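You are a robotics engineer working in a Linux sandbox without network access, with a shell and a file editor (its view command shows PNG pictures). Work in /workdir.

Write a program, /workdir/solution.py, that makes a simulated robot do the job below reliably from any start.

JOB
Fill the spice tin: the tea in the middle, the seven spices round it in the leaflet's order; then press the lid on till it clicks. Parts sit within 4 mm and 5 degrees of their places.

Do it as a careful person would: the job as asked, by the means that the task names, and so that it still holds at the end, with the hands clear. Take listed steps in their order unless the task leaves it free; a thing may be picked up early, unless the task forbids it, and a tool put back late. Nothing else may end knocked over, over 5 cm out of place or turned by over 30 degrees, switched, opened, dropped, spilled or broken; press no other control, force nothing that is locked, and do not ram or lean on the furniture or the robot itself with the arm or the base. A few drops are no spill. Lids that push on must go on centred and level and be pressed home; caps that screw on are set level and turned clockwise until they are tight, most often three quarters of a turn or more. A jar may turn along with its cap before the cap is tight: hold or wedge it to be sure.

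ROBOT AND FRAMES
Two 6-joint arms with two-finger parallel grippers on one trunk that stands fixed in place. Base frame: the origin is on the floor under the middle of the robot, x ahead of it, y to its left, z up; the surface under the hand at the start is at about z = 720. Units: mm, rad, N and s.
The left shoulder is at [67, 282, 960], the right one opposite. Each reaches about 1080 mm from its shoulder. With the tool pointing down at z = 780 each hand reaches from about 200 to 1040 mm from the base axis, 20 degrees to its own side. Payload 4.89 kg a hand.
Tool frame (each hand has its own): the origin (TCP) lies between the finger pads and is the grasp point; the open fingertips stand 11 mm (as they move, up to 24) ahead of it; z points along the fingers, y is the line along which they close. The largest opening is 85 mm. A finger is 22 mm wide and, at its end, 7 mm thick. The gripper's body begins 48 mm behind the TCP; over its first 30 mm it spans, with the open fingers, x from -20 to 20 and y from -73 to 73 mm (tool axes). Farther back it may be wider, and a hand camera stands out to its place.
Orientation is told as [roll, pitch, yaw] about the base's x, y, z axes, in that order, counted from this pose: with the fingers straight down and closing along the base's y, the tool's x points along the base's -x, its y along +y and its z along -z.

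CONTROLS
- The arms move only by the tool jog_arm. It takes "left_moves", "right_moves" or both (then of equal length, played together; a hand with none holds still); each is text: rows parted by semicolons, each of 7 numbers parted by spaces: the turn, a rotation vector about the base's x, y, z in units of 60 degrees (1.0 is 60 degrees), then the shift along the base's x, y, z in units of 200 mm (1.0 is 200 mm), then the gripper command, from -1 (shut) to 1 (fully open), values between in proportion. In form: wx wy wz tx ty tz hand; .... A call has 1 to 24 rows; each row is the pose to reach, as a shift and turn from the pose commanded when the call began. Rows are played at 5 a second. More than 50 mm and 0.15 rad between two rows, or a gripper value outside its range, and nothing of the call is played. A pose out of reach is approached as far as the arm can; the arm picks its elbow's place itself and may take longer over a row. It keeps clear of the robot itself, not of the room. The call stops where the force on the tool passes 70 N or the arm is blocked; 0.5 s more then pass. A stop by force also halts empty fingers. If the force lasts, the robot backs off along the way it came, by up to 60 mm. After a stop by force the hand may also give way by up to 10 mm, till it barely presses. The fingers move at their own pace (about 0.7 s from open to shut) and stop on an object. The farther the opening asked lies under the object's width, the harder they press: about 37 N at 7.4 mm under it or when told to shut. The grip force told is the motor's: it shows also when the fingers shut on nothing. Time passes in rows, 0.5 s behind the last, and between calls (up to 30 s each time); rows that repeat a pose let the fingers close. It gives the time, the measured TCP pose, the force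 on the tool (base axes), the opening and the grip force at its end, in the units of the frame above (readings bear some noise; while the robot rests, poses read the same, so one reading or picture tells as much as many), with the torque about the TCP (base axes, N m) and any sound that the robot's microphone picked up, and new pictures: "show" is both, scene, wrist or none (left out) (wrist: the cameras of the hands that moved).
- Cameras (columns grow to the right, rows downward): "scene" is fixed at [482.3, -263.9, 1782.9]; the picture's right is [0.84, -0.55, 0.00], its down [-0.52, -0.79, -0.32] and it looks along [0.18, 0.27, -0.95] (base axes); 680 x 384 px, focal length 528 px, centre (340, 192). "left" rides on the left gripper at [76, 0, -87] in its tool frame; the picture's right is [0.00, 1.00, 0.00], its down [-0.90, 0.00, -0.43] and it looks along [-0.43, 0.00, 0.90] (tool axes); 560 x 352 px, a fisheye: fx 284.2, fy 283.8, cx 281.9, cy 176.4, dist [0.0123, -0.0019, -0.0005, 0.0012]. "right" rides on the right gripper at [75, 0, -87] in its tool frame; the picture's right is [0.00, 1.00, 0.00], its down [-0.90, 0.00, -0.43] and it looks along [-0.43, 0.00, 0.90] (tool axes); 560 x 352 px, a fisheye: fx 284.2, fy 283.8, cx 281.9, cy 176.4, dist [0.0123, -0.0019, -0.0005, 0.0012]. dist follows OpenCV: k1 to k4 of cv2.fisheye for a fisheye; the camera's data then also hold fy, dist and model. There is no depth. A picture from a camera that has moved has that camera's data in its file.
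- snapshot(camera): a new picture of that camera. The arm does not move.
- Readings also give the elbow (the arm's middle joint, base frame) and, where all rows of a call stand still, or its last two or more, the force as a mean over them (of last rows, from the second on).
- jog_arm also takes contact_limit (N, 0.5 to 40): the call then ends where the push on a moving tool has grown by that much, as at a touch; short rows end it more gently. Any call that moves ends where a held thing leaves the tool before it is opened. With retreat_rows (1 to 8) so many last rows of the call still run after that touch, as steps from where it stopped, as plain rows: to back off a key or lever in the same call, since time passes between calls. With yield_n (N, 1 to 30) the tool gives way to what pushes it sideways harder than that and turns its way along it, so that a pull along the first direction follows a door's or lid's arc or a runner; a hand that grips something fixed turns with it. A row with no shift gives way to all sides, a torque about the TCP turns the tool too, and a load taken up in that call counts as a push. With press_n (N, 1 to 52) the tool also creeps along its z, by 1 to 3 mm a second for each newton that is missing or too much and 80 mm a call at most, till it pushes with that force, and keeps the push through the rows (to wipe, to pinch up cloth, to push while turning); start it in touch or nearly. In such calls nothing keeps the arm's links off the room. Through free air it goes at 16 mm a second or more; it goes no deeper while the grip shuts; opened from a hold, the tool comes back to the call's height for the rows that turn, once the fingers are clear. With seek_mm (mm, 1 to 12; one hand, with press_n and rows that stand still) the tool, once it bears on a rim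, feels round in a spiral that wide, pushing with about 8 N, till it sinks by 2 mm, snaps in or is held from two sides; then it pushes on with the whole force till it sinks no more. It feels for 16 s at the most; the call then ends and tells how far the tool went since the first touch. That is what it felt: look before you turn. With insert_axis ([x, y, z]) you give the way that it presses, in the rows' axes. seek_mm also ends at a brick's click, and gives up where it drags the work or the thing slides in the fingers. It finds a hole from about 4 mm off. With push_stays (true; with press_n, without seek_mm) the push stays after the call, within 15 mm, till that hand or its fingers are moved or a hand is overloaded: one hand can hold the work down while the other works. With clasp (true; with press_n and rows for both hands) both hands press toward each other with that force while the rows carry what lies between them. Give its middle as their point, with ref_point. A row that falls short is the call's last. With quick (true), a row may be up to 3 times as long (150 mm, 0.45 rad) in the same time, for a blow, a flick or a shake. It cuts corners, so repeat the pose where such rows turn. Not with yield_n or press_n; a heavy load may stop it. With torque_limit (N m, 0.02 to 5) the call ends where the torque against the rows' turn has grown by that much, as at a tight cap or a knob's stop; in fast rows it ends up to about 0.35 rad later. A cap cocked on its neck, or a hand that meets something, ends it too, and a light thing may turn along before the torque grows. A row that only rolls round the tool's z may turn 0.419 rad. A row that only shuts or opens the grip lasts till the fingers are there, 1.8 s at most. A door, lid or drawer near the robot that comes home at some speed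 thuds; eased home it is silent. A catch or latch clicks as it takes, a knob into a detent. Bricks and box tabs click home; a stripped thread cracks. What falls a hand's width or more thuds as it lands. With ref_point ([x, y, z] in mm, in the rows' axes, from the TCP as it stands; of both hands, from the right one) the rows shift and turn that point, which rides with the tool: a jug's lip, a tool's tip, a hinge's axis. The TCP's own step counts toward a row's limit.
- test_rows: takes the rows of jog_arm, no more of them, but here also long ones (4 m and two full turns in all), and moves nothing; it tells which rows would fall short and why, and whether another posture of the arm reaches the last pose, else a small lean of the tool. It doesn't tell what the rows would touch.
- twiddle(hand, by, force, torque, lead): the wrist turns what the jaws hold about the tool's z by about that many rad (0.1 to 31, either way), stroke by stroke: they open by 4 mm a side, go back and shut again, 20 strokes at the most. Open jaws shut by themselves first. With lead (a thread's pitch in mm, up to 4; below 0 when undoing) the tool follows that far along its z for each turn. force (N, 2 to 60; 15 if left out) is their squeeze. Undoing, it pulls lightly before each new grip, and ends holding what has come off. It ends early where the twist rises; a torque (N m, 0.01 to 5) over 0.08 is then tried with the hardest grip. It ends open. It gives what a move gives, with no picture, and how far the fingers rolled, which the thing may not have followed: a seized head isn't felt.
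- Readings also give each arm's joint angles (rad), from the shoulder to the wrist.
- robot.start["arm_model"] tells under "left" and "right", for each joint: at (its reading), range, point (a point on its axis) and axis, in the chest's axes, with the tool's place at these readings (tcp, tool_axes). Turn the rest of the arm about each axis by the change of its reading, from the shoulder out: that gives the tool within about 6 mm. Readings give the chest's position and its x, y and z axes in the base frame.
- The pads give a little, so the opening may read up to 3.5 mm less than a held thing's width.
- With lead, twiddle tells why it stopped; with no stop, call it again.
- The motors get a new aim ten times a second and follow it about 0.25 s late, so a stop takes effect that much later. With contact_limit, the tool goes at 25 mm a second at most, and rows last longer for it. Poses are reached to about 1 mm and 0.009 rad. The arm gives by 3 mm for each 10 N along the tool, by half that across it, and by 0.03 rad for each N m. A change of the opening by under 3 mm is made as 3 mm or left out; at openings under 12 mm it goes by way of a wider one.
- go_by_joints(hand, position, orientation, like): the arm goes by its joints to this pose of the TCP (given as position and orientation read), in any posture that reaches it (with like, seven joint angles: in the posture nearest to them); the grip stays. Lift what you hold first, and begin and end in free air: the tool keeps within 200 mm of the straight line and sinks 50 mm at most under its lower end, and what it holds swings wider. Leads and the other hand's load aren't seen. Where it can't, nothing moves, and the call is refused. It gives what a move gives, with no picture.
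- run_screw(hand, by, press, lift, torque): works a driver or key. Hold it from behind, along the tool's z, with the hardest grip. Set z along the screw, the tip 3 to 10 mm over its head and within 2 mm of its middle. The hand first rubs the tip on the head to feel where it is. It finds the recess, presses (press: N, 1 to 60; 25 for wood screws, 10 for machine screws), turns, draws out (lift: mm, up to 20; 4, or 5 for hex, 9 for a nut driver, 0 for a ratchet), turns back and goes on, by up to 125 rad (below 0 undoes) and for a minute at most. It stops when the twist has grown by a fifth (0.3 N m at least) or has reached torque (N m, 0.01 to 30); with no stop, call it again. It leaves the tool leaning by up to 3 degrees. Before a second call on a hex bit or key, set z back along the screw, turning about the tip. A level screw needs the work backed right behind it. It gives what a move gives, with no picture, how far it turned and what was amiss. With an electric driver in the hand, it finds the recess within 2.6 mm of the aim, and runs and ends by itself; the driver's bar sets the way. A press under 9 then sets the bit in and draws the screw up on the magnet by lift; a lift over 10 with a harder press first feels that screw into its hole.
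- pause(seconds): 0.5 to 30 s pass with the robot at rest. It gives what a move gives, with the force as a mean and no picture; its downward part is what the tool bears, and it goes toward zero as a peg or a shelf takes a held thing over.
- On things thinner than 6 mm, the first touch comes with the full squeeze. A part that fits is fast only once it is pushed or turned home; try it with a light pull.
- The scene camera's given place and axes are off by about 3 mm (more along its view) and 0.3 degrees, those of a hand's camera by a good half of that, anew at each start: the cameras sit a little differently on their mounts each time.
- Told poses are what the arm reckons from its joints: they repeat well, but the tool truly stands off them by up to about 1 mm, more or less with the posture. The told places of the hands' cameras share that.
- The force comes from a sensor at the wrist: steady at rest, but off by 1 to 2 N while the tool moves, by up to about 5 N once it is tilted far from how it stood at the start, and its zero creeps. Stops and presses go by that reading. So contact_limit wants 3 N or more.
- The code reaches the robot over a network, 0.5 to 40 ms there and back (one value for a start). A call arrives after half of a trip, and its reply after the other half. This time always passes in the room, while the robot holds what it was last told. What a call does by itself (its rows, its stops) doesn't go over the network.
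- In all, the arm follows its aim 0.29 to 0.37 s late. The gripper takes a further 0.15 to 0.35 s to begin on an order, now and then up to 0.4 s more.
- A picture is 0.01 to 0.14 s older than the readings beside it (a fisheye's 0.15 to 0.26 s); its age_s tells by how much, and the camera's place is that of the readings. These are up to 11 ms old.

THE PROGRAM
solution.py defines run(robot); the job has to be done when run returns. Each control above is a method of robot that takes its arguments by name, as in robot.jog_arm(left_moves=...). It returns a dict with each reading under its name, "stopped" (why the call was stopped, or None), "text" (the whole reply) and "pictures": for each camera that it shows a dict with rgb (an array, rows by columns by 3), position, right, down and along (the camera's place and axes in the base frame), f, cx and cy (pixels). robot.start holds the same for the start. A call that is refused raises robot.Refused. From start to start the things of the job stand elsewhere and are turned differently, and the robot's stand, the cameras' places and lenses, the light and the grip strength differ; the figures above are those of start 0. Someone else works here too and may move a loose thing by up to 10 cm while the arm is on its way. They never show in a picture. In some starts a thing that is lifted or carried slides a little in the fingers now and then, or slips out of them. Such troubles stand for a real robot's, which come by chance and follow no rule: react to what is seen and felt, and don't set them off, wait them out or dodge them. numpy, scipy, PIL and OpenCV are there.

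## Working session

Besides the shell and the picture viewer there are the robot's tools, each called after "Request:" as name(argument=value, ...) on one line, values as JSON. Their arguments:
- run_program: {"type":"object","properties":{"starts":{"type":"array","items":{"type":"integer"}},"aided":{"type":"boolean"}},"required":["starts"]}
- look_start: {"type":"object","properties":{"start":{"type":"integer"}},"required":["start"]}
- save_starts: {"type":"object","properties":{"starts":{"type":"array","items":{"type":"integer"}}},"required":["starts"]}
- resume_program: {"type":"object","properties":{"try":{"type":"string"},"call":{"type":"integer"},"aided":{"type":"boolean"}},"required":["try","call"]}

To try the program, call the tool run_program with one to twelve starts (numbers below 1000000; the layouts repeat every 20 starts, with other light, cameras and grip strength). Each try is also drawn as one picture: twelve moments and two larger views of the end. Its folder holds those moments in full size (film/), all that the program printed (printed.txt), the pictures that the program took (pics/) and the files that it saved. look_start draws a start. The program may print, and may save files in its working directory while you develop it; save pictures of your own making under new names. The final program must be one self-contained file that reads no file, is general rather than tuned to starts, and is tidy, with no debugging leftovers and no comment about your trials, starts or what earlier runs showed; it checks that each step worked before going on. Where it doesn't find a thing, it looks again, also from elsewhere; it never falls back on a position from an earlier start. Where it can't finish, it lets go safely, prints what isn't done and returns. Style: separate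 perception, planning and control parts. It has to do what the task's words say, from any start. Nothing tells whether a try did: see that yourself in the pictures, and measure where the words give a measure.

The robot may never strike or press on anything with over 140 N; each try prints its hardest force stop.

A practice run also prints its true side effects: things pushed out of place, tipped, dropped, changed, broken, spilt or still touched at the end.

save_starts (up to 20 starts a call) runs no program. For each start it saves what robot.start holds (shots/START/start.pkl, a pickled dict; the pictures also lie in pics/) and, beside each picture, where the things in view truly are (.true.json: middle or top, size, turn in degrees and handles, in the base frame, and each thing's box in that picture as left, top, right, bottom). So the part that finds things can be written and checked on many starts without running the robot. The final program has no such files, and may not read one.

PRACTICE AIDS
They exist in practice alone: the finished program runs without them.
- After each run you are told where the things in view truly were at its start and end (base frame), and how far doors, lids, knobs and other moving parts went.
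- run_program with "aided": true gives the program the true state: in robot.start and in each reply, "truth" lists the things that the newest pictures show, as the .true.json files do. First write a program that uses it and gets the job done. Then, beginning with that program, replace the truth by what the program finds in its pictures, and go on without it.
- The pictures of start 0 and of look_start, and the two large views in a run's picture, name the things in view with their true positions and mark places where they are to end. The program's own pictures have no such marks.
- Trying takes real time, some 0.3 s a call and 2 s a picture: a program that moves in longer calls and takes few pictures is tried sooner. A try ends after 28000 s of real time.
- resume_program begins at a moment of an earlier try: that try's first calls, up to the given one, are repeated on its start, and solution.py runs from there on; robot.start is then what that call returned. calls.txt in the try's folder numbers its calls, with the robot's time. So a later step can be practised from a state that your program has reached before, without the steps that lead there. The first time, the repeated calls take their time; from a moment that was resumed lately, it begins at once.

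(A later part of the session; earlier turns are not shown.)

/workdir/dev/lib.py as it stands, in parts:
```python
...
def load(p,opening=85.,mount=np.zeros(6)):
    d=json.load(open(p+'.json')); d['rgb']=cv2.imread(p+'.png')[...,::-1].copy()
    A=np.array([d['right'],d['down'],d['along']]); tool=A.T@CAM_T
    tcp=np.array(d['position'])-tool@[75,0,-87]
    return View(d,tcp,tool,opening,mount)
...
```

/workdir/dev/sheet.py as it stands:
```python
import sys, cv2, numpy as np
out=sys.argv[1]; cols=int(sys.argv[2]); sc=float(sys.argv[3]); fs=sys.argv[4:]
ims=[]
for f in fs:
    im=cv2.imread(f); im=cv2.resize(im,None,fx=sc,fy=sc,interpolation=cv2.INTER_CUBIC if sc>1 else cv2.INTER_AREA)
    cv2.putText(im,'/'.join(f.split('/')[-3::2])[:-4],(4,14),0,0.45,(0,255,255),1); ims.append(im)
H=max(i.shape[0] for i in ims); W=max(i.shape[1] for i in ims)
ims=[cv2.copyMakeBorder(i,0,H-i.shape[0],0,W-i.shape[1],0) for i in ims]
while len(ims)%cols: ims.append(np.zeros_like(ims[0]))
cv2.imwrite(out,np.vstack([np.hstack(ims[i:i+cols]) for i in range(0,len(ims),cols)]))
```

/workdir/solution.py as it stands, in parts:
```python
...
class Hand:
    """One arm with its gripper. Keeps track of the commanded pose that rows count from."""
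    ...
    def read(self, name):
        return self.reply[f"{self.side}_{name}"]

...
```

View /tmp/s.png

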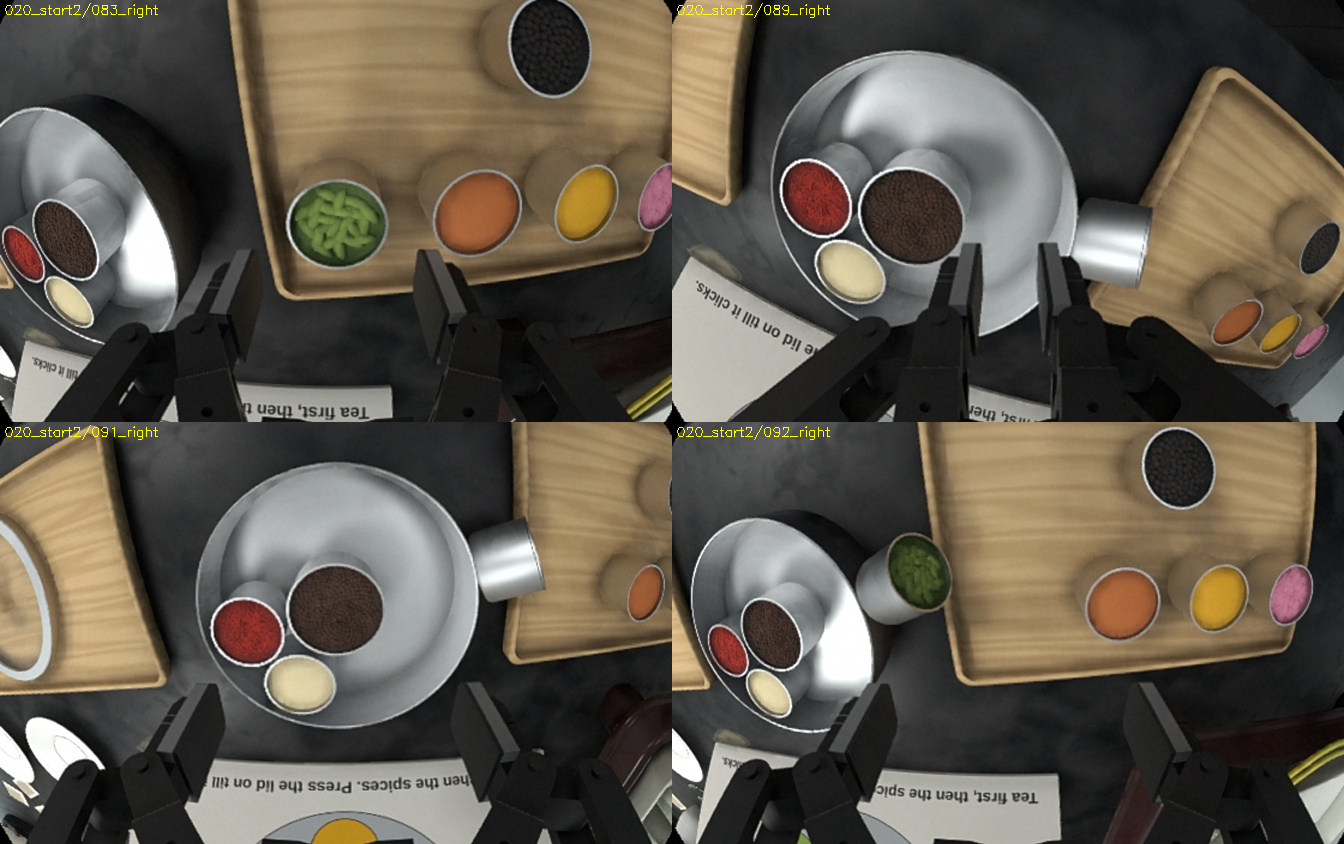

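```bash
cd /workdir && cat dev/build.sh dev/ed.py && cat > dev/build.sh <<'EOF'
#!/bin/bash
cd /workdir
if [ "$1" = clean ]; then
  cat src/[0-9]_*.py | grep -v 'print("DBG' | grep -v '# DBG' > solution.py
else
  cat src/[0-9]_*.py dev/devtail.py $1 > solution.py
fi
python -m pyflakes solution.py 2>/dev/null; python -c "import ast;ast.parse(open('solution.py').read())"
wc -l solution.py
EOF
cat > dev/devtail.py <<'EOF'


_print = print
_calls = [0]
def print(*a):
    text = " ".join(str(x) for x in a)
    with open("dbg.txt", "a") as f:
        f.write(f"[{_calls[0]}] {text}\n")
    if not text.startswith("DBG") and not text.endswith(" is in") and "clockwise" not in text:
        _print(f"[{_calls[0]}] {text[:150]}")
_play0 = Hand._play
def _play1(self, poses, options):
    _calls[0] += 1
    return _play0(self, poses, options)
Hand._play = _play1
EOF
dev/build.sh; python - <<'EOF'
import pickle
s=pickle.load(open('/workdir/shots/0/start.pkl','rb'))
print(s['arm_model']['right'])
EOF
```

```text
#!/bin/bash
cd /workdir; cat src/[0-9]_*.py > solution.py
if [ "$1" = clean ]; then sed -i '/print("DBG/d;/# DBG/d' solution.py; fi
python3 -m py_compile solution.py && wc -l solution.py
def sub(path, old, new, n=1):
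    path='/workdir/src/'+{0:'0_head.py',1:'1_perception.py',2:'2_planning.py',3:'3_control.py',4:'4_job.py'}[path]
    s=open(path).read()
    assert s.count(old)>=1, (path, old)
    if n==1: assert s.count(old)==1, (path, old, s.count(old))
    open(path,'w').write(s.replace(old,new))
1390 solution.py
{'at': [0.14888, 0.29077, 0.0, 1.52961, 1.82108, 1.57097, 0.14923], 'range': [[-2.96706, 2.96706], [-1.65806, 1.95477], [0.0, 0.0], [0.03491, 2.86234], [-1.15192, 4.76475], [-2.96706, 2.96706], [-3.05433, 3.05433]], 'point': [[60.0, -420.0, 0.0], [39.5, -283.5, 0.0], [39.5, -283.5, 0.0], [179.5, -395.0, 407.2], [555.1, -338.7, 310.3], [536.3, -213.1, 310.3], [635.2, -198.3, 210.4]], 'axis': [[0.0, 0.0, 1.0], [-0.1483, 0.9889, 0.0], [0.0, 0.0, 0.0], [-0.1483, 0.9889, 0.0], [0.1483, -0.9889, 0.0], [-0.9889, -0.1483, -0.0006], [0.0006, 0.0, -1.0]], 'slides': [False, False, False, False, False, False, False], 'tcp': [635.3, -198.3, 68.3], 'tool_axes': [[-1.0, 0.0004, -0.0006], [0.0004, 1.0, 0.0], [0.0006, 0.0, -1.0]]}
```

Request:
run_program(starts=[8,9,10,11,12,13,14,15,16,17,18,19], aided=true)

```text
start 8: the program ran to its end; ended at 297 s after 143 calls; force stops 0; side effects: none; picture: runs/021_start8/film.png
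truly, at the start (base frame, mm): spice tin middle [770.0, -56.0, 743.0], turned -54.0 degrees; turmeric pot middle [508.0, 166.0, 745.0], turned -40.0 degrees; cardamom pot middle [613.0, 79.0, 745.0], turned 10.0 degrees; saffron pot middle [535.0, 39.0, 745.0], turned 60.0 degrees; ginger pot middle [431.0, 126.0, 745.0], turned 110.0 degrees; pepper pot middle [483.0, 82.0, 745.0], turned 160.0 degrees; rose petal pot middle [455.0, 209.0, 745.0], turned -150.0 degrees; cinnamon pot middle [560.0, 122.0, 745.0], turned -100.0 degrees; tea leaf pot middle [862.0, -248.0, 745.0], turned -56.0 degrees; window lid middle [961.0, -350.0, 744.0], turned -46.0 degrees; mug middle [623.0, 316.0, 844.0], turned -69.0 degrees; mug middle [677.0, 359.0, 844.0], turned -83.0 degrees; paper napkin middle [549.0, 406.0, 812.0], its own corners [[453.0, 405.0, 837.0], [547.0, 308.0, 834.0], [653.0, 414.0, 808.0], [556.0, 510.0, 808.0]], 100% lying open; paper napkin middle [548.0, 407.0, 810.0], its own corners [[452.0, 406.0, 835.0], [546.0, 308.0, 832.0], [652.0, 415.0, 807.0], [556.0, 511.0, 807.0]], 98% lying open; paper napkin middle [549.0, 406.0, 809.0], its own corners [[452.0, 405.0, 833.0], [547.0, 308.0, 831.0], [653.0, 414.0, 806.0], [557.0, 510.0, 806.0]], 100% lying open; tea cup middle [736.0, 427.0, 836.0], turned -52.0 degrees
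truly, at the end (base frame, mm): spice tin middle [770.0, -56.0, 743.0], turned -54.0 degrees; turmeric pot middle [730.0, -96.0, 743.0], turned -35.0 degrees; cardamom pot middle [776.0, -111.0, 743.0], turned 57.0 degrees; saffron pot middle [818.0, -86.0, 743.0], turned 21.0 degrees; ginger pot middle [823.0, -37.0, 743.0], turned 85.0 degrees; pepper pot middle [788.0, -3.0, 743.0], turned 177.0 degrees; rose petal pot middle [740.0, -7.0, 743.0], turned -78.0 degrees; cinnamon pot middle [714.0, -49.0, 743.0], turned -139.0 degrees; tea leaf pot middle [770.0, -57.0, 743.0], turned -55.0 degrees; window lid middle [770.0, -56.0, 776.0], turned -50.0 degrees; spice tin leaflet middle [919.0, 113.0, 853.0], turned -45.0 degrees; lid tray middle [932.0, -319.0, 729.0], turned -46.0 degrees; spice tray middle [508.0, 113.0, 729.0], turned -40.0 degrees; mug middle [623.0, 316.0, 844.0], turned -69.0 degrees
[45] setback: the arm was stopped (stopped in row 4 (right hand): the held thing left the tool)
[142] done: the tin is filled and its lid has clicked home

start 9: the program ran to its end; ended at 268 s after 133 calls; force stops 0; side effects: none; picture: runs/021_start9/film.png
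truly, at the start (base frame, mm): spice tin middle [717.0, -19.0, 743.0], turned 39.0 degrees; turmeric pot middle [561.0, 252.0, 745.0], turned -48.0 degrees; cardamom pot middle [652.0, 150.0, 745.0], turned 2.0 degrees; saffron pot middle [569.0, 123.0, 745.0], turned 52.0 degrees; ginger pot middle [479.0, 224.0, 745.0], turned 102.0 degrees; pepper pot middle [524.0, 174.0, 745.0], turned 152.0 degrees; rose petal pot middle [516.0, 303.0, 745.0], turned -158.0 degrees; cinnamon pot middle [607.0, 201.0, 745.0], turned -108.0 degrees; tea leaf pot middle [868.0, -158.0, 745.0], turned -52.0 degrees; window lid middle [975.0, -253.0, 744.0], turned -42.0 degrees; mug middle [659.0, 422.0, 844.0], turned -69.0 degrees; paper napkin middle [585.0, 512.0, 812.0], its own corners [[488.0, 511.0, 837.0], [582.0, 414.0, 834.0], [688.0, 520.0, 808.0], [592.0, 616.0, 808.0]], 100% lying open; paper napkin middle [584.0, 513.0, 810.0], its own corners [[488.0, 512.0, 835.0], [582.0, 414.0, 832.0], [688.0, 520.0, 807.0], [591.0, 616.0, 807.0]], 98% lying open; paper napkin middle [584.0, 512.0, 809.0], its own corners [[488.0, 511.0, 833.0], [582.0, 413.0, 831.0], [688.0, 520.0, 806.0], [592.0, 616.0, 806.0]], 100% lying open; paper napkin middle [584.0, 512.0, 808.0], its own corners [[487.0, 511.0, 832.0], [582.0, 414.0, 829.0], [688.0, 521.0, 805.0], [591.0, 616.0, 805.0]], 97% lying open; mug middle [712.0, 465.0, 844.0], turned -83.0 degrees
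truly, at the end (base frame, mm): spice tin middle [718.0, -19.0, 743.0], turned 39.0 degrees; turmeric pot middle [678.0, -60.0, 743.0], turned -52.0 degrees; cardamom pot middle [724.0, -77.0, 743.0], turned 47.0 degrees; saffron pot middle [766.0, -48.0, 743.0], turned -15.0 degrees; ginger pot middle [771.0, 0.0, 743.0], turned 77.0 degrees; pepper pot middle [736.0, 34.0, 743.0], turned 170.0 degrees; rose petal pot middle [688.0, 28.0, 743.0], turned -91.0 degrees; cinnamon pot middle [662.0, -14.0, 743.0], turned -152.0 degrees; tea leaf pot middle [718.0, -20.0, 743.0], turned -52.0 degrees; window lid middle [718.0, -19.0, 775.0], turned -42.0 degrees; spice tray middle [554.0, 200.0, 729.0], turned -48.0 degrees; lid tray middle [943.0, -225.0, 729.0], turned -42.0 degrees; spice tin leaflet middle [998.0, 255.0, 853.0], turned -44.0 degrees
[132] done: the tin is filled and its lid has clicked home

start 10: the program ran to its end; ended at 286 s after 134 calls; force stops 0; side effects: none; picture: runs/021_start10/film.png
truly, at the start (base frame, mm): spice tin middle [814.0, -10.0, 743.0], turned 33.0 degrees; turmeric pot middle [592.0, 223.0, 745.0], turned -47.0 degrees; cardamom pot middle [685.0, 124.0, 745.0], turned 3.0 degrees; saffron pot middle [603.0, 94.0, 745.0], turned 53.0 degrees; ginger pot middle [510.0, 193.0, 745.0], turned 103.0 degrees; pepper pot middle [557.0, 144.0, 745.0], turned 153.0 degrees; rose petal pot middle [545.0, 273.0, 745.0], turned -157.0 degrees; cinnamon pot middle [638.0, 173.0, 745.0], turned -107.0 degrees; tea leaf pot middle [908.0, -180.0, 745.0], turned -55.0 degrees; window lid middle [1008.0, -280.0, 744.0], turned -45.0 degrees; mug middle [694.0, 386.0, 844.0], turned -69.0 degrees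; mug middle [748.0, 430.0, 844.0], turned -83.0 degrees; paper napkin middle [620.0, 477.0, 812.0], its own corners [[524.0, 476.0, 837.0], [618.0, 378.0, 834.0], [724.0, 484.0, 808.0], [627.0, 580.0, 808.0]], 100% lying open; paper napkin middle [619.0, 477.0, 810.0], its own corners [[523.0, 476.0, 835.0], [617.0, 379.0, 832.0], [723.0, 485.0, 807.0], [627.0, 581.0, 807.0]], 98% lying open; paper napkin middle [620.0, 477.0, 809.0], its own corners [[523.0, 476.0, 833.0], [617.0, 378.0, 831.0], [724.0, 485.0, 806.0], [627.0, 581.0, 806.0]], 100% lying open; paper napkin middle [619.0, 477.0, 808.0], its own corners [[523.0, 476.0, 832.0], [617.0, 378.0, 829.0], [723.0, 485.0, 805.0], [627.0, 581.0, 805.0]], 97% lying open
truly, at the end (base frame, mm): spice tin middle [814.0, -10.0, 743.0], turned 33.0 degrees; turmeric pot middle [775.0, -51.0, 743.0], turned -48.0 degrees; cardamom pot middle [821.0, -66.0, 743.0], turned 45.0 degrees; saffron pot middle [862.0, -40.0, 743.0], turned -16.0 degrees; ginger pot middle [867.0, 9.0, 743.0], turned 79.0 degrees; pepper pot middle [832.0, 44.0, 743.0], turned 168.0 degrees; rose petal pot middle [783.0, 38.0, 743.0], turned -89.0 degrees; cinnamon pot middle [757.0, -5.0, 743.0], turned -154.0 degrees; tea leaf pot middle [814.0, -10.0, 743.0], turned -55.0 degrees; window lid middle [814.0, -10.0, 776.0], turned -14.0 degrees; spice tin leaflet middle [990.0, 184.0, 853.0], turned -45.0 degrees; spice tray middle [586.0, 171.0, 729.0], turned -47.0 degrees; lid tray middle [979.0, -251.0, 729.0], turned -45.0 degrees
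[133] done: the tin is filled and its lid has clicked home

start 11: the program ran to its end; ended at 293 s after 141 calls; force stops 0; side effects: none; picture: runs/021_start11/film.png
truly, at the start (base frame, mm): spice tin middle [840.0, 32.0, 743.0], turned -24.0 degrees; turmeric pot middle [583.0, 239.0, 745.0], turned -45.0 degrees; cardamom pot middle [679.0, 143.0, 745.0], turned 5.0 degrees; saffron pot middle [599.0, 111.0, 745.0], turned 55.0 degrees; ginger pot middle [503.0, 207.0, 745.0], turned 105.0 degrees; pepper pot middle [551.0, 159.0, 745.0], turned 155.0 degrees; rose petal pot middle [535.0, 288.0, 745.0], turned -155.0 degrees; cinnamon pot middle [631.0, 191.0, 745.0], turned -105.0 degrees; tea leaf pot middle [931.0, -129.0, 745.0], turned -52.0 degrees; window lid middle [1037.0, -224.0, 744.0], turned -42.0 degrees; mug middle [729.0, 422.0, 844.0], turned -69.0 degrees; mug middle [783.0, 465.0, 844.0], turned -83.0 degrees; paper napkin middle [655.0, 512.0, 812.0], its own corners [[559.0, 511.0, 837.0], [653.0, 414.0, 834.0], [759.0, 520.0, 808.0], [663.0, 616.0, 808.0]], 100% lying open; paper napkin middle [655.0, 513.0, 810.0], its own corners [[558.0, 512.0, 835.0], [653.0, 414.0, 832.0], [758.0, 520.0, 807.0], [662.0, 616.0, 807.0]], 98% lying open; paper napkin middle [655.0, 512.0, 809.0], its own corners [[558.0, 511.0, 833.0], [653.0, 413.0, 831.0], [759.0, 520.0, 806.0], [663.0, 616.0, 806.0]], 100% lying open; paper napkin middle [655.0, 512.0, 808.0], its own corners [[558.0, 511.0, 832.0], [652.0, 414.0, 829.0], [758.0, 521.0, 805.0], [662.0, 616.0, 805.0]], 97% lying open
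truly, at the end (base frame, mm): spice tin middle [840.0, 32.0, 743.0], turned -23.0 degrees; turmeric pot middle [799.0, -6.0, 743.0], turned -45.0 degrees; cardamom pot middle [844.0, -24.0, 743.0], turned 45.0 degrees; saffron pot middle [887.0, 1.0, 743.0], turned -17.0 degrees; ginger pot middle [893.0, 49.0, 743.0], turned 88.0 degrees; pepper pot middle [861.0, 86.0, 743.0], turned 156.0 degrees; rose petal pot middle [811.0, 81.0, 743.0], turned -92.0 degrees; cinnamon pot middle [783.0, 41.0, 743.0], turned -154.0 degrees; tea leaf pot middle [840.0, 31.0, 743.0], turned -52.0 degrees; window lid middle [840.0, 32.0, 776.0], turned -22.0 degrees; spice tin leaflet middle [1021.0, 201.0, 853.0], turned -48.0 degrees; spice tray middle [579.0, 187.0, 729.0], turned -45.0 degrees; lid tray middle [1006.0, -196.0, 729.0], turned -42.0 degrees
[32] the ginger is not where it was; looking for it
[140] done: the tin is filled and its lid has clicked home

start 12: the program ran to its end; ended at 268 s after 134 calls; force stops 0; side effects: none; picture: runs/021_start12/film.png
truly, at the start (base frame, mm): spice tin middle [752.0, -121.0, 743.0], turned -49.0 degrees; turmeric pot middle [563.0, 116.0, 745.0], turned -50.0 degrees; cardamom pot middle [651.0, 13.0, 745.0], turned 0.0 degrees; saffron pot middle [568.0, -13.0, 745.0], turned 50.0 degrees; ginger pot middle [480.0, 90.0, 745.0], turned 100.0 degrees; pepper pot middle [524.0, 38.0, 745.0], turned 150.0 degrees; rose petal pot middle [519.0, 168.0, 745.0], turned -160.0 degrees; cinnamon pot middle [607.0, 64.0, 745.0], turned -110.0 degrees; tea leaf pot middle [834.0, -264.0, 745.0], turned -51.0 degrees; window lid middle [941.0, -357.0, 744.0], turned -41.0 degrees; mug middle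 [659.0, 280.0, 844.0], turned -69.0 degrees; mug middle [712.0, 324.0, 844.0], turned -83.0 degrees; paper napkin middle [585.0, 371.0, 812.0], its own corners [[488.0, 370.0, 837.0], [582.0, 272.0, 834.0], [688.0, 378.0, 808.0], [592.0, 474.0, 808.0]], 100% lying open; paper napkin middle [584.0, 371.0, 810.0], its own corners [[488.0, 370.0, 835.0], [582.0, 272.0, 832.0], [688.0, 379.0, 807.0], [591.0, 475.0, 807.0]], 98% lying open; paper napkin middle [584.0, 371.0, 809.0], its own corners [[488.0, 370.0, 833.0], [582.0, 272.0, 831.0], [688.0, 378.0, 806.0], [592.0, 475.0, 806.0]], 100% lying open; paper napkin middle [584.0, 371.0, 808.0], its own corners [[487.0, 370.0, 832.0], [582.0, 272.0, 829.0], [688.0, 379.0, 805.0], [591.0, 475.0, 805.0]], 97% lying open
truly, at the end (base frame, mm): spice tin middle [753.0, -121.0, 743.0], turned -49.0 degrees; turmeric pot middle [707.0, -156.0, 743.0], turned -49.0 degrees; cardamom pot middle [752.0, -177.0, 743.0], turned 45.0 degrees; saffron pot middle [797.0, -156.0, 743.0], turned -22.0 degrees; ginger pot middle [808.0, -108.0, 743.0], turned 76.0 degrees; pepper pot middle [778.0, -69.0, 743.0], turned 167.0 degrees; rose petal pot middle [729.0, -68.0, 743.0], turned -95.0 degrees; cinnamon pot middle [698.0, -107.0, 743.0], turned -158.0 degrees; tea leaf pot middle [753.0, -122.0, 743.0], turned -51.0 degrees; window lid middle [753.0, -121.0, 775.0], turned -41.0 degrees; spice tin leaflet middle [952.0, 62.0, 853.0], turned -51.0 degrees; lid tray middle [910.0, -329.0, 729.0], turned -41.0 degrees; spice tray middle [555.0, 64.0, 729.0], turned -50.0 degrees
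[133] done: the tin is filled and its lid has clicked home

start 13: the program ran to its end; ended at 244 s after 89 calls; force stops 0; side effects: none; picture: runs/021_start13/film.png
truly, at the start (base frame, mm): spice tin middle [753.0, 14.0, 743.0], turned -66.0 degrees; turmeric pot middle [544.0, 275.0, 745.0], turned -47.0 degrees; cardamom pot middle [637.0, 175.0, 745.0], turned 3.0 degrees; saffron pot middle [555.0, 146.0, 745.0], turned 53.0 degrees; ginger pot middle [463.0, 245.0, 745.0], turned 103.0 degrees; pepper pot middle [509.0, 195.0, 745.0], turned 153.0 degrees; rose petal pot middle [498.0, 324.0, 745.0], turned -157.0 degrees; cinnamon pot middle [591.0, 225.0, 745.0], turned -107.0 degrees; tea leaf pot middle [889.0, -138.0, 745.0], turned -60.0 degrees; window lid middle [980.0, -247.0, 744.0], turned -50.0 degrees; mug middle [659.0, 422.0, 844.0], turned -69.0 degrees; mug middle [712.0, 465.0, 844.0], turned -83.0 degrees; paper napkin middle [585.0, 512.0, 812.0], its own corners [[488.0, 511.0, 837.0], [582.0, 414.0, 834.0], [688.0, 520.0, 808.0], [592.0, 616.0, 808.0]], 100% lying open; paper napkin middle [584.0, 513.0, 810.0], its own corners [[488.0, 512.0, 835.0], [582.0, 414.0, 832.0], [688.0, 520.0, 807.0], [591.0, 616.0, 807.0]], 98% lying open; paper napkin middle [584.0, 512.0, 809.0], its own corners [[488.0, 511.0, 833.0], [582.0, 413.0, 831.0], [688.0, 520.0, 806.0], [592.0, 616.0, 806.0]], 100% lying open; paper napkin middle [584.0, 512.0, 808.0], its own corners [[487.0, 511.0, 832.0], [582.0, 414.0, 829.0], [688.0, 521.0, 805.0], [591.0, 616.0, 805.0]], 97% lying open
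truly, at the end (base frame, mm): spice tin middle [753.0, 14.0, 743.0], turned -66.0 degrees; turmeric pot middle [544.0, 275.0, 745.0], turned -47.0 degrees; cardamom pot middle [637.0, 175.0, 745.0], turned 3.0 degrees; saffron pot middle [555.0, 146.0, 745.0], turned 53.0 degrees; ginger pot middle [463.0, 245.0, 745.0], turned 103.0 degrees; pepper pot middle [509.0, 195.0, 745.0], turned 153.0 degrees; rose petal pot middle [498.0, 324.0, 745.0], turned -157.0 degrees; cinnamon pot middle [591.0, 225.0, 745.0], turned -107.0 degrees; tea leaf pot middle [889.0, -138.0, 745.0], turned -60.0 degrees; window lid middle [980.0, -247.0, 744.0], turned -50.0 degrees; spice tin leaflet middle [985.0, 237.0, 853.0], turned -50.0 degrees; lid tray middle [953.0, -215.0, 729.0], turned -50.0 degrees; spice tray middle [538.0, 223.0, 729.0], turned -47.0 degrees
[18] setback: the leaflet could not be read
[37] setback: the leaflet could not be read
[56] setback: the leaflet could not be read
[66] setback: the leaflet could not be read
[80] setback: the tin is nowhere to be seen
[89] setback: the leaflet could not be read
[89] not done: too many setbacks

start 14: the program ran to its end; ended at 285 s after 138 calls; force stops 0; side effects: none; picture: runs/021_start14/film.png
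truly, at the start (base frame, mm): spice tin middle [858.0, -21.0, 743.0], turned -45.0 degrees; turmeric pot middle [597.0, 212.0, 745.0], turned -58.0 degrees; cardamom pot middle [669.0, 96.0, 745.0], turned -8.0 degrees; saffron pot middle [583.0, 83.0, 745.0], turned 42.0 degrees; ginger pot middle [511.0, 199.0, 745.0], turned 92.0 degrees; pepper pot middle [547.0, 141.0, 745.0], turned 142.0 degrees; rose petal pot middle [561.0, 269.0, 745.0], turned -168.0 degrees; cinnamon pot middle [633.0, 154.0, 745.0], turned -118.0 degrees; tea leaf pot middle [931.0, -190.0, 745.0], turned -62.0 degrees; window lid middle [1020.0, -301.0, 744.0], turned -52.0 degrees; mug middle [694.0, 386.0, 844.0], turned -69.0 degrees; mug middle [748.0, 430.0, 844.0], turned -83.0 degrees; paper napkin middle [620.0, 477.0, 812.0], its own corners [[524.0, 476.0, 837.0], [618.0, 378.0, 834.0], [724.0, 484.0, 808.0], [627.0, 580.0, 808.0]], 100% lying open; paper napkin middle [619.0, 477.0, 810.0], its own corners [[523.0, 476.0, 835.0], [617.0, 379.0, 832.0], [723.0, 485.0, 807.0], [627.0, 581.0, 807.0]], 98% lying open; paper napkin middle [620.0, 477.0, 809.0], its own corners [[523.0, 476.0, 833.0], [617.0, 378.0, 831.0], [724.0, 485.0, 806.0], [627.0, 581.0, 806.0]], 100% lying open; paper napkin middle [619.0, 477.0, 808.0], its own corners [[523.0, 476.0, 832.0], [617.0, 378.0, 829.0], [723.0, 485.0, 805.0], [627.0, 581.0, 805.0]], 97% lying open
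truly, at the end (base frame, mm): spice tin middle [858.0, -21.0, 743.0], turned -45.0 degrees; turmeric pot middle [818.0, -61.0, 743.0], turned -53.0 degrees; cardamom pot middle [865.0, -77.0, 743.0], turned 27.0 degrees; saffron pot middle [906.0, -51.0, 743.0], turned -33.0 degrees; ginger pot middle [912.0, -2.0, 743.0], turned 71.0 degrees; pepper pot middle [877.0, 33.0, 743.0], turned 161.0 degrees; rose petal pot middle [828.0, 28.0, 743.0], turned -97.0 degrees; cinnamon pot middle [802.0, -14.0, 743.0], turned -171.0 degrees; tea leaf pot middle [858.0, -21.0, 743.0], turned -65.0 degrees; window lid middle [858.0, -21.0, 776.0], turned -31.0 degrees; spice tin leaflet middle [992.0, 173.0, 853.0], turned -44.0 degrees; lid tray middle [994.0, -268.0, 729.0], turned -52.0 degrees; spice tray middle [581.0, 162.0, 729.0], turned -58.0 degrees
[16] the tea is not where it was; looking for it
[137] done: the tin is filled and its lid has clicked home

start 15: the program ran to its end; ended at 273 s after 134 calls; force stops 0; side effects: none; picture: runs/021_start15/film.png
truly, at the start (base frame, mm): spice tin middle [768.0, 30.0, 743.0], turned -44.0 degrees; turmeric pot middle [532.0, 255.0, 745.0], turned -36.0 degrees; cardamom pot middle [642.0, 174.0, 745.0], turned 14.0 degrees; saffron pot middle [567.0, 130.0, 745.0], turned 64.0 degrees; ginger pot middle [457.0, 210.0, 745.0], turned 114.0 degrees; pepper pot middle [512.0, 170.0, 745.0], turned 164.0 degrees; rose petal pot middle [477.0, 295.0, 745.0], turned -146.0 degrees; cinnamon pot middle [587.0, 214.0, 745.0], turned -96.0 degrees; tea leaf pot middle [874.0, -123.0, 745.0], turned -58.0 degrees; window lid middle [969.0, -228.0, 744.0], turned -48.0 degrees; mug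 middle [659.0, 422.0, 844.0], turned -69.0 degrees; mug middle [712.0, 465.0, 844.0], turned -83.0 degrees; paper napkin middle [585.0, 512.0, 812.0], its own corners [[488.0, 511.0, 837.0], [582.0, 414.0, 834.0], [688.0, 520.0, 808.0], [592.0, 616.0, 808.0]], 100% lying open; paper napkin middle [584.0, 513.0, 810.0], its own corners [[488.0, 512.0, 835.0], [582.0, 414.0, 832.0], [688.0, 520.0, 807.0], [591.0, 616.0, 807.0]], 98% lying open; paper napkin middle [584.0, 512.0, 809.0], its own corners [[488.0, 511.0, 833.0], [582.0, 413.0, 831.0], [688.0, 520.0, 806.0], [592.0, 616.0, 806.0]], 100% lying open; paper napkin middle [584.0, 512.0, 808.0], its own corners [[487.0, 511.0, 832.0], [582.0, 414.0, 829.0], [688.0, 521.0, 805.0], [591.0, 616.0, 805.0]], 97% lying open
truly, at the end (base frame, mm): spice tin middle [768.0, 30.0, 743.0], turned -44.0 degrees; turmeric pot middle [728.0, -10.0, 743.0], turned -35.0 degrees; cardamom pot middle [774.0, -27.0, 743.0], turned 59.0 degrees; saffron pot middle [816.0, 0.0, 743.0], turned -6.0 degrees; ginger pot middle [823.0, 49.0, 743.0], turned 89.0 degrees; pepper pot middle [787.0, 83.0, 743.0], turned -178.0 degrees; rose petal pot middle [739.0, 78.0, 743.0], turned -73.0 degrees; cinnamon pot middle [711.0, 36.0, 743.0], turned -140.0 degrees; tea leaf pot middle [768.0, 30.0, 743.0], turned -58.0 degrees; window lid middle [768.0, 29.0, 776.0], turned -48.0 degrees; spice tin leaflet middle [954.0, 219.0, 853.0], turned -45.0 degrees; lid tray middle [941.0, -197.0, 729.0], turned -48.0 degrees; spice tray middle [536.0, 202.0, 729.0], turned -36.0 degrees
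[133] done: the tin is filled and its lid has clicked home

start 16: the program ran to its end; ended at 272 s after 135 calls; force stops 0; side effects: none; picture: runs/021_start16/film.png
truly, at the start (base frame, mm): spice tin middle [651.0, -6.0, 743.0], turned -38.0 degrees; turmeric pot middle [410.0, 183.0, 745.0], turned -42.0 degrees; cardamom pot middle [511.0, 92.0, 745.0], turned 8.0 degrees; saffron pot middle [432.0, 55.0, 745.0], turned 58.0 degrees; ginger pot middle [331.0, 146.0, 745.0], turned 108.0 degrees; pepper pot middle [381.0, 101.0, 745.0], turned 158.0 degrees; rose petal pot middle [359.0, 228.0, 745.0], turned -152.0 degrees; cinnamon pot middle [460.0, 137.0, 745.0], turned -102.0 degrees; tea leaf pot middle [714.0, -180.0, 745.0], turned -54.0 degrees; window lid middle [816.0, -279.0, 744.0], turned -44.0 degrees; mug middle [571.0, 395.0, 844.0], turned -83.0 degrees; mug middle [517.0, 351.0, 844.0], turned -69.0 degrees; tea cup middle [630.0, 462.0, 836.0], turned -52.0 degrees; tea cup middle [688.0, 510.0, 836.0], turned -47.0 degrees; serving tray middle [566.0, 495.0, 820.0], turned -45.0 degrees; paper napkin middle [443.0, 441.0, 812.0], its own corners [[347.0, 441.0, 837.0], [441.0, 343.0, 834.0], [547.0, 449.0, 808.0], [451.0, 545.0, 808.0]], 100% lying open
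truly, at the end (base frame, mm): spice tin middle [652.0, -6.0, 743.0], turned -38.0 degrees; turmeric pot middle [612.0, -45.0, 743.0], turned -41.0 degrees; cardamom pot middle [658.0, -62.0, 743.0], turned 53.0 degrees; saffron pot middle [699.0, -36.0, 743.0], turned -15.0 degrees; ginger pot middle [705.0, 12.0, 743.0], turned 83.0 degrees; pepper pot middle [671.0, 47.0, 743.0], turned 177.0 degrees; rose petal pot middle [622.0, 42.0, 743.0], turned -75.0 degrees; cinnamon pot middle [595.0, 1.0, 743.0], turned -143.0 degrees; tea leaf pot middle [651.0, -7.0, 743.0], turned -54.0 degrees; window lid middle [651.0, -6.0, 776.0], turned -44.0 degrees; spice tin leaflet middle [813.0, 148.0, 853.0], turned -45.0 degrees; spice tray middle [408.0, 130.0, 729.0], turned -42.0 degrees; lid tray middle [786.0, -249.0, 729.0], turned -44.0 degrees; peanut packet middle [594.0, 609.0, 848.0], turned -46.0 degrees; mug middle [517.0, 351.0, 844.0], turned -69.0 degrees; mixture packet middle [539.0, 568.0, 828.0], turned -137.0 degrees
[100] the pepper is not where it was; looking for it
[134] done: the tin is filled and its lid has clicked home

start 17: the program ran to its end; ended at 316 s after 155 calls; force stops 0; side effects: none; picture: runs/021_start17/film.png
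truly, at the start (base frame, mm): spice tin middle [742.0, 18.0, 743.0], turned 28.0 degrees; turmeric pot middle [545.0, 266.0, 745.0], turned -39.0 degrees; cardamom pot middle [650.0, 180.0, 745.0], turned 11.0 degrees; saffron pot middle [573.0, 140.0, 745.0], turned 61.0 degrees; ginger pot middle [468.0, 226.0, 745.0], turned 111.0 degrees; pepper pot middle [521.0, 183.0, 745.0], turned 161.0 degrees; rose petal pot middle [492.0, 309.0, 745.0], turned -149.0 degrees; cinnamon pot middle [597.0, 223.0, 745.0], turned -99.0 degrees; tea leaf pot middle [835.0, -134.0, 745.0], turned -54.0 degrees; window lid middle [936.0, -233.0, 744.0], turned -44.0 degrees; mug middle [659.0, 422.0, 844.0], turned -69.0 degrees; paper napkin middle [585.0, 512.0, 812.0], its own corners [[488.0, 511.0, 837.0], [582.0, 414.0, 834.0], [688.0, 520.0, 808.0], [592.0, 616.0, 808.0]], 100% lying open; paper napkin middle [584.0, 513.0, 810.0], its own corners [[488.0, 512.0, 835.0], [582.0, 414.0, 832.0], [688.0, 520.0, 807.0], [591.0, 616.0, 807.0]], 98% lying open; paper napkin middle [584.0, 512.0, 809.0], its own corners [[488.0, 511.0, 833.0], [582.0, 413.0, 831.0], [688.0, 520.0, 806.0], [592.0, 616.0, 806.0]], 100% lying open; paper napkin middle [584.0, 512.0, 808.0], its own corners [[487.0, 511.0, 832.0], [582.0, 414.0, 829.0], [688.0, 521.0, 805.0], [591.0, 616.0, 805.0]], 97% lying open; mug middle [712.0, 465.0, 844.0], turned -83.0 degrees
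truly, at the end (base frame, mm): spice tin middle [742.0, 19.0, 743.0], turned 28.0 degrees; turmeric pot middle [701.0, -20.0, 743.0], turned -36.0 degrees; cardamom pot middle [747.0, -38.0, 743.0], turned 56.0 degrees; saffron pot middle [790.0, -13.0, 743.0], turned -17.0 degrees; ginger pot middle [796.0, 36.0, 743.0], turned 82.0 degrees; pepper pot middle [763.0, 71.0, 743.0], turned 176.0 degrees; rose petal pot middle [713.0, 67.0, 743.0], turned -75.0 degrees; cinnamon pot middle [686.0, 27.0, 743.0], turned -136.0 degrees; tea leaf pot middle [742.0, 18.0, 743.0], turned -55.0 degrees; window lid middle [742.0, 19.0, 776.0], turned -44.0 degrees; lid tray middle [906.0, -204.0, 729.0], turned -44.0 degrees; spice tray middle [546.0, 214.0, 729.0], turned -39.0 degrees; spice tin leaflet middle [1002.0, 262.0, 853.0], turned -46.0 degrees
[31] the ginger is not where it was; looking for it
[49] setback: the arm was stopped (stopped in row 4 (right hand): the held thing left the tool)
[69] setback: the arm was stopped (stopped in row 4 (right hand): the held thing left the tool)
[154] done: the tin is filled and its lid has clicked home

start 18: the program ran to its end; ended at 299 s after 144 calls; force stops 0; side effects: none; picture: runs/021_start18/film.png
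truly, at the start (base frame, mm): spice tin middle [795.0, -26.0, 743.0], turned -60.0 degrees; turmeric pot middle [573.0, 222.0, 745.0], turned -42.0 degrees; cardamom pot middle [673.0, 131.0, 745.0], turned 8.0 degrees; saffron pot middle [594.0, 95.0, 745.0], turned 58.0 degrees; ginger pot middle [494.0, 186.0, 745.0], turned 108.0 degrees; pepper pot middle [544.0, 140.0, 745.0], turned 158.0 degrees; rose petal pot middle [522.0, 268.0, 745.0], turned -152.0 degrees; cinnamon pot middle [623.0, 177.0, 745.0], turned -102.0 degrees; tea leaf pot middle [906.0, -195.0, 745.0], turned -55.0 degrees; window lid middle [1006.0, -296.0, 744.0], turned -45.0 degrees; mug middle [694.0, 386.0, 844.0], turned -69.0 degrees; mug middle [748.0, 430.0, 844.0], turned -83.0 degrees; paper napkin middle [620.0, 477.0, 812.0], its own corners [[524.0, 476.0, 837.0], [618.0, 378.0, 834.0], [724.0, 484.0, 808.0], [627.0, 580.0, 808.0]], 100% lying open; paper napkin middle [619.0, 477.0, 810.0], its own corners [[523.0, 476.0, 835.0], [617.0, 379.0, 832.0], [723.0, 485.0, 807.0], [627.0, 581.0, 807.0]], 98% lying open; paper napkin middle [620.0, 477.0, 809.0], its own corners [[523.0, 476.0, 833.0], [617.0, 378.0, 831.0], [724.0, 485.0, 806.0], [627.0, 581.0, 806.0]], 100% lying open; paper napkin middle [619.0, 477.0, 808.0], its own corners [[523.0, 476.0, 832.0], [617.0, 378.0, 829.0], [723.0, 485.0, 805.0], [627.0, 581.0, 805.0]], 97% lying open
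truly, at the end (base frame, mm): spice tin middle [795.0, -25.0, 743.0], turned -60.0 degrees; turmeric pot middle [757.0, -68.0, 743.0], turned -50.0 degrees; cardamom pot middle [805.0, -80.0, 743.0], turned 44.0 degrees; saffron pot middle [845.0, -52.0, 743.0], turned -11.0 degrees; ginger pot middle [847.0, -3.0, 743.0], turned 83.0 degrees; pepper pot middle [811.0, 30.0, 743.0], turned 178.0 degrees; rose petal pot middle [763.0, 20.0, 743.0], turned -87.0 degrees; cinnamon pot middle [738.0, -22.0, 743.0], turned -148.0 degrees; tea leaf pot middle [795.0, -26.0, 743.0], turned -55.0 degrees; window lid middle [795.0, -26.0, 776.0], turned -25.0 degrees; spice tin leaflet middle [994.0, 175.0, 853.0], turned -40.0 degrees; spice tray middle [571.0, 170.0, 729.0], turned -42.0 degrees; lid tray middle [976.0, -266.0, 729.0], turned -45.0 degrees
[58] setback: the arm was stopped (stopped in row 4 (right hand): the held thing left the tool)
[143] done: the tin is filled and its lid has clicked home

start 19: the program ran to its end; ended at 282 s after 134 calls; force stops 0; side effects: none; picture: runs/021_start19/film.png
truly, at the start (base frame, mm): spice tin middle [819.0, -71.0, 743.0], turned -38.0 degrees; turmeric pot middle [632.0, 179.0, 745.0], turned -50.0 degrees; cardamom pot middle [719.0, 75.0, 745.0], turned 0.0 degrees; saffron pot middle [636.0, 49.0, 745.0], turned 50.0 degrees; ginger pot middle [549.0, 154.0, 745.0], turned 100.0 degrees; pepper pot middle [593.0, 102.0, 745.0], turned 150.0 degrees; rose petal pot middle [588.0, 231.0, 745.0], turned -160.0 degrees; cinnamon pot middle [676.0, 127.0, 745.0], turned -110.0 degrees; tea leaf pot middle [939.0, -214.0, 745.0], turned -59.0 degrees; window lid middle [1032.0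, -322.0, 744.0], turned -49.0 degrees; mug middle [729.0, 351.0, 844.0], turned -69.0 degrees; paper napkin middle [655.0, 441.0, 812.0], its own corners [[559.0, 441.0, 837.0], [653.0, 343.0, 834.0], [759.0, 449.0, 808.0], [663.0, 545.0, 808.0]], 100% lying open; paper napkin middle [655.0, 442.0, 810.0], its own corners [[558.0, 441.0, 835.0], [653.0, 343.0, 832.0], [758.0, 450.0, 807.0], [662.0, 546.0, 807.0]], 98% lying open; paper napkin middle [655.0, 441.0, 809.0], its own corners [[558.0, 440.0, 833.0], [653.0, 343.0, 831.0], [759.0, 449.0, 806.0], [663.0, 545.0, 806.0]], 100% lying open; mug middle [783.0, 395.0, 844.0], turned -83.0 degrees; spice tray middle [623.0, 127.0, 729.0], turned -50.0 degrees
truly, at the end (base frame, mm): spice tin middle [819.0, -71.0, 743.0], turned -38.0 degrees; turmeric pot middle [779.0, -111.0, 743.0], turned -54.0 degrees; cardamom pot middle [825.0, -127.0, 743.0], turned 46.0 degrees; saffron pot middle [867.0, -101.0, 743.0], turned -16.0 degrees; ginger pot middle [872.0, -52.0, 743.0], turned 75.0 degrees; pepper pot middle [838.0, -17.0, 743.0], turned 161.0 degrees; rose petal pot middle [789.0, -23.0, 743.0], turned -97.0 degrees; cinnamon pot middle [763.0, -64.0, 743.0], turned -152.0 degrees; tea leaf pot middle [820.0, -71.0, 743.0], turned -59.0 degrees; window lid middle [819.0, -71.0, 776.0], turned -24.0 degrees; spice tin leaflet middle [1018.0, 131.0, 853.0], turned -44.0 degrees; spice tray middle [623.0, 127.0, 729.0], turned -50.0 degrees; lid tray middle [1005.0, -290.0, 729.0], turned -49.0 degrees
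[133] done: the tin is filled and its lid has clicked home
```

```bash
cd /workdir && export OMP_NUM_THREADS=1 OPENBLAS_NUM_THREADS=1 && ls runs/021_start13/pics | grep right.png | tr '\n' ' '; python dev/sheet.py /tmp/s.png 3 0.9 $(ls runs/021_start13/pics/*_right.png | sed -n 7,15p)
```

```text
000_right.png 004_right.png 006_right.png 007_right.png 008_right.png 010_right.png 011_right.png 016_right.png 017_right.png 018_right.png 020_right.png 021_right.png 023_right.png 024_right.png 026_right.png 027_right.png 029_right.png 030_right.png 032_right.png 035_right.png 036_right.png 037_right.png 039_right.png 040_right.png 043_right.png 044_right.png 046_right.png 047_right.png 048_right.png 050_right.png 051_right.png 053_right.png 054_right.png 056_right.png 057_right.png 059_right.png 062_right.png 063_right.png 064_right.png 066_right.png 067_right.png 069_right.png 071_right.png 072_right.png 073_right.png 074_right.png 076_right.png 077_right.png 078_right.png 080_right.png 082_right.png 083_right.png 084_right.png 086_right.png 087_right.png 088_right.png 089_right.png 091_right.png 092_right.png 093_right.png 094_right.png 096_right.png 098_right.png 099_right.png 101_right.png 102_right.png 103_right.png 104_right.png 107_right.png 111_right.png 112_right.png 113_right.png 114_right.png 115_right.png 116_right.png 118_right.png 
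```

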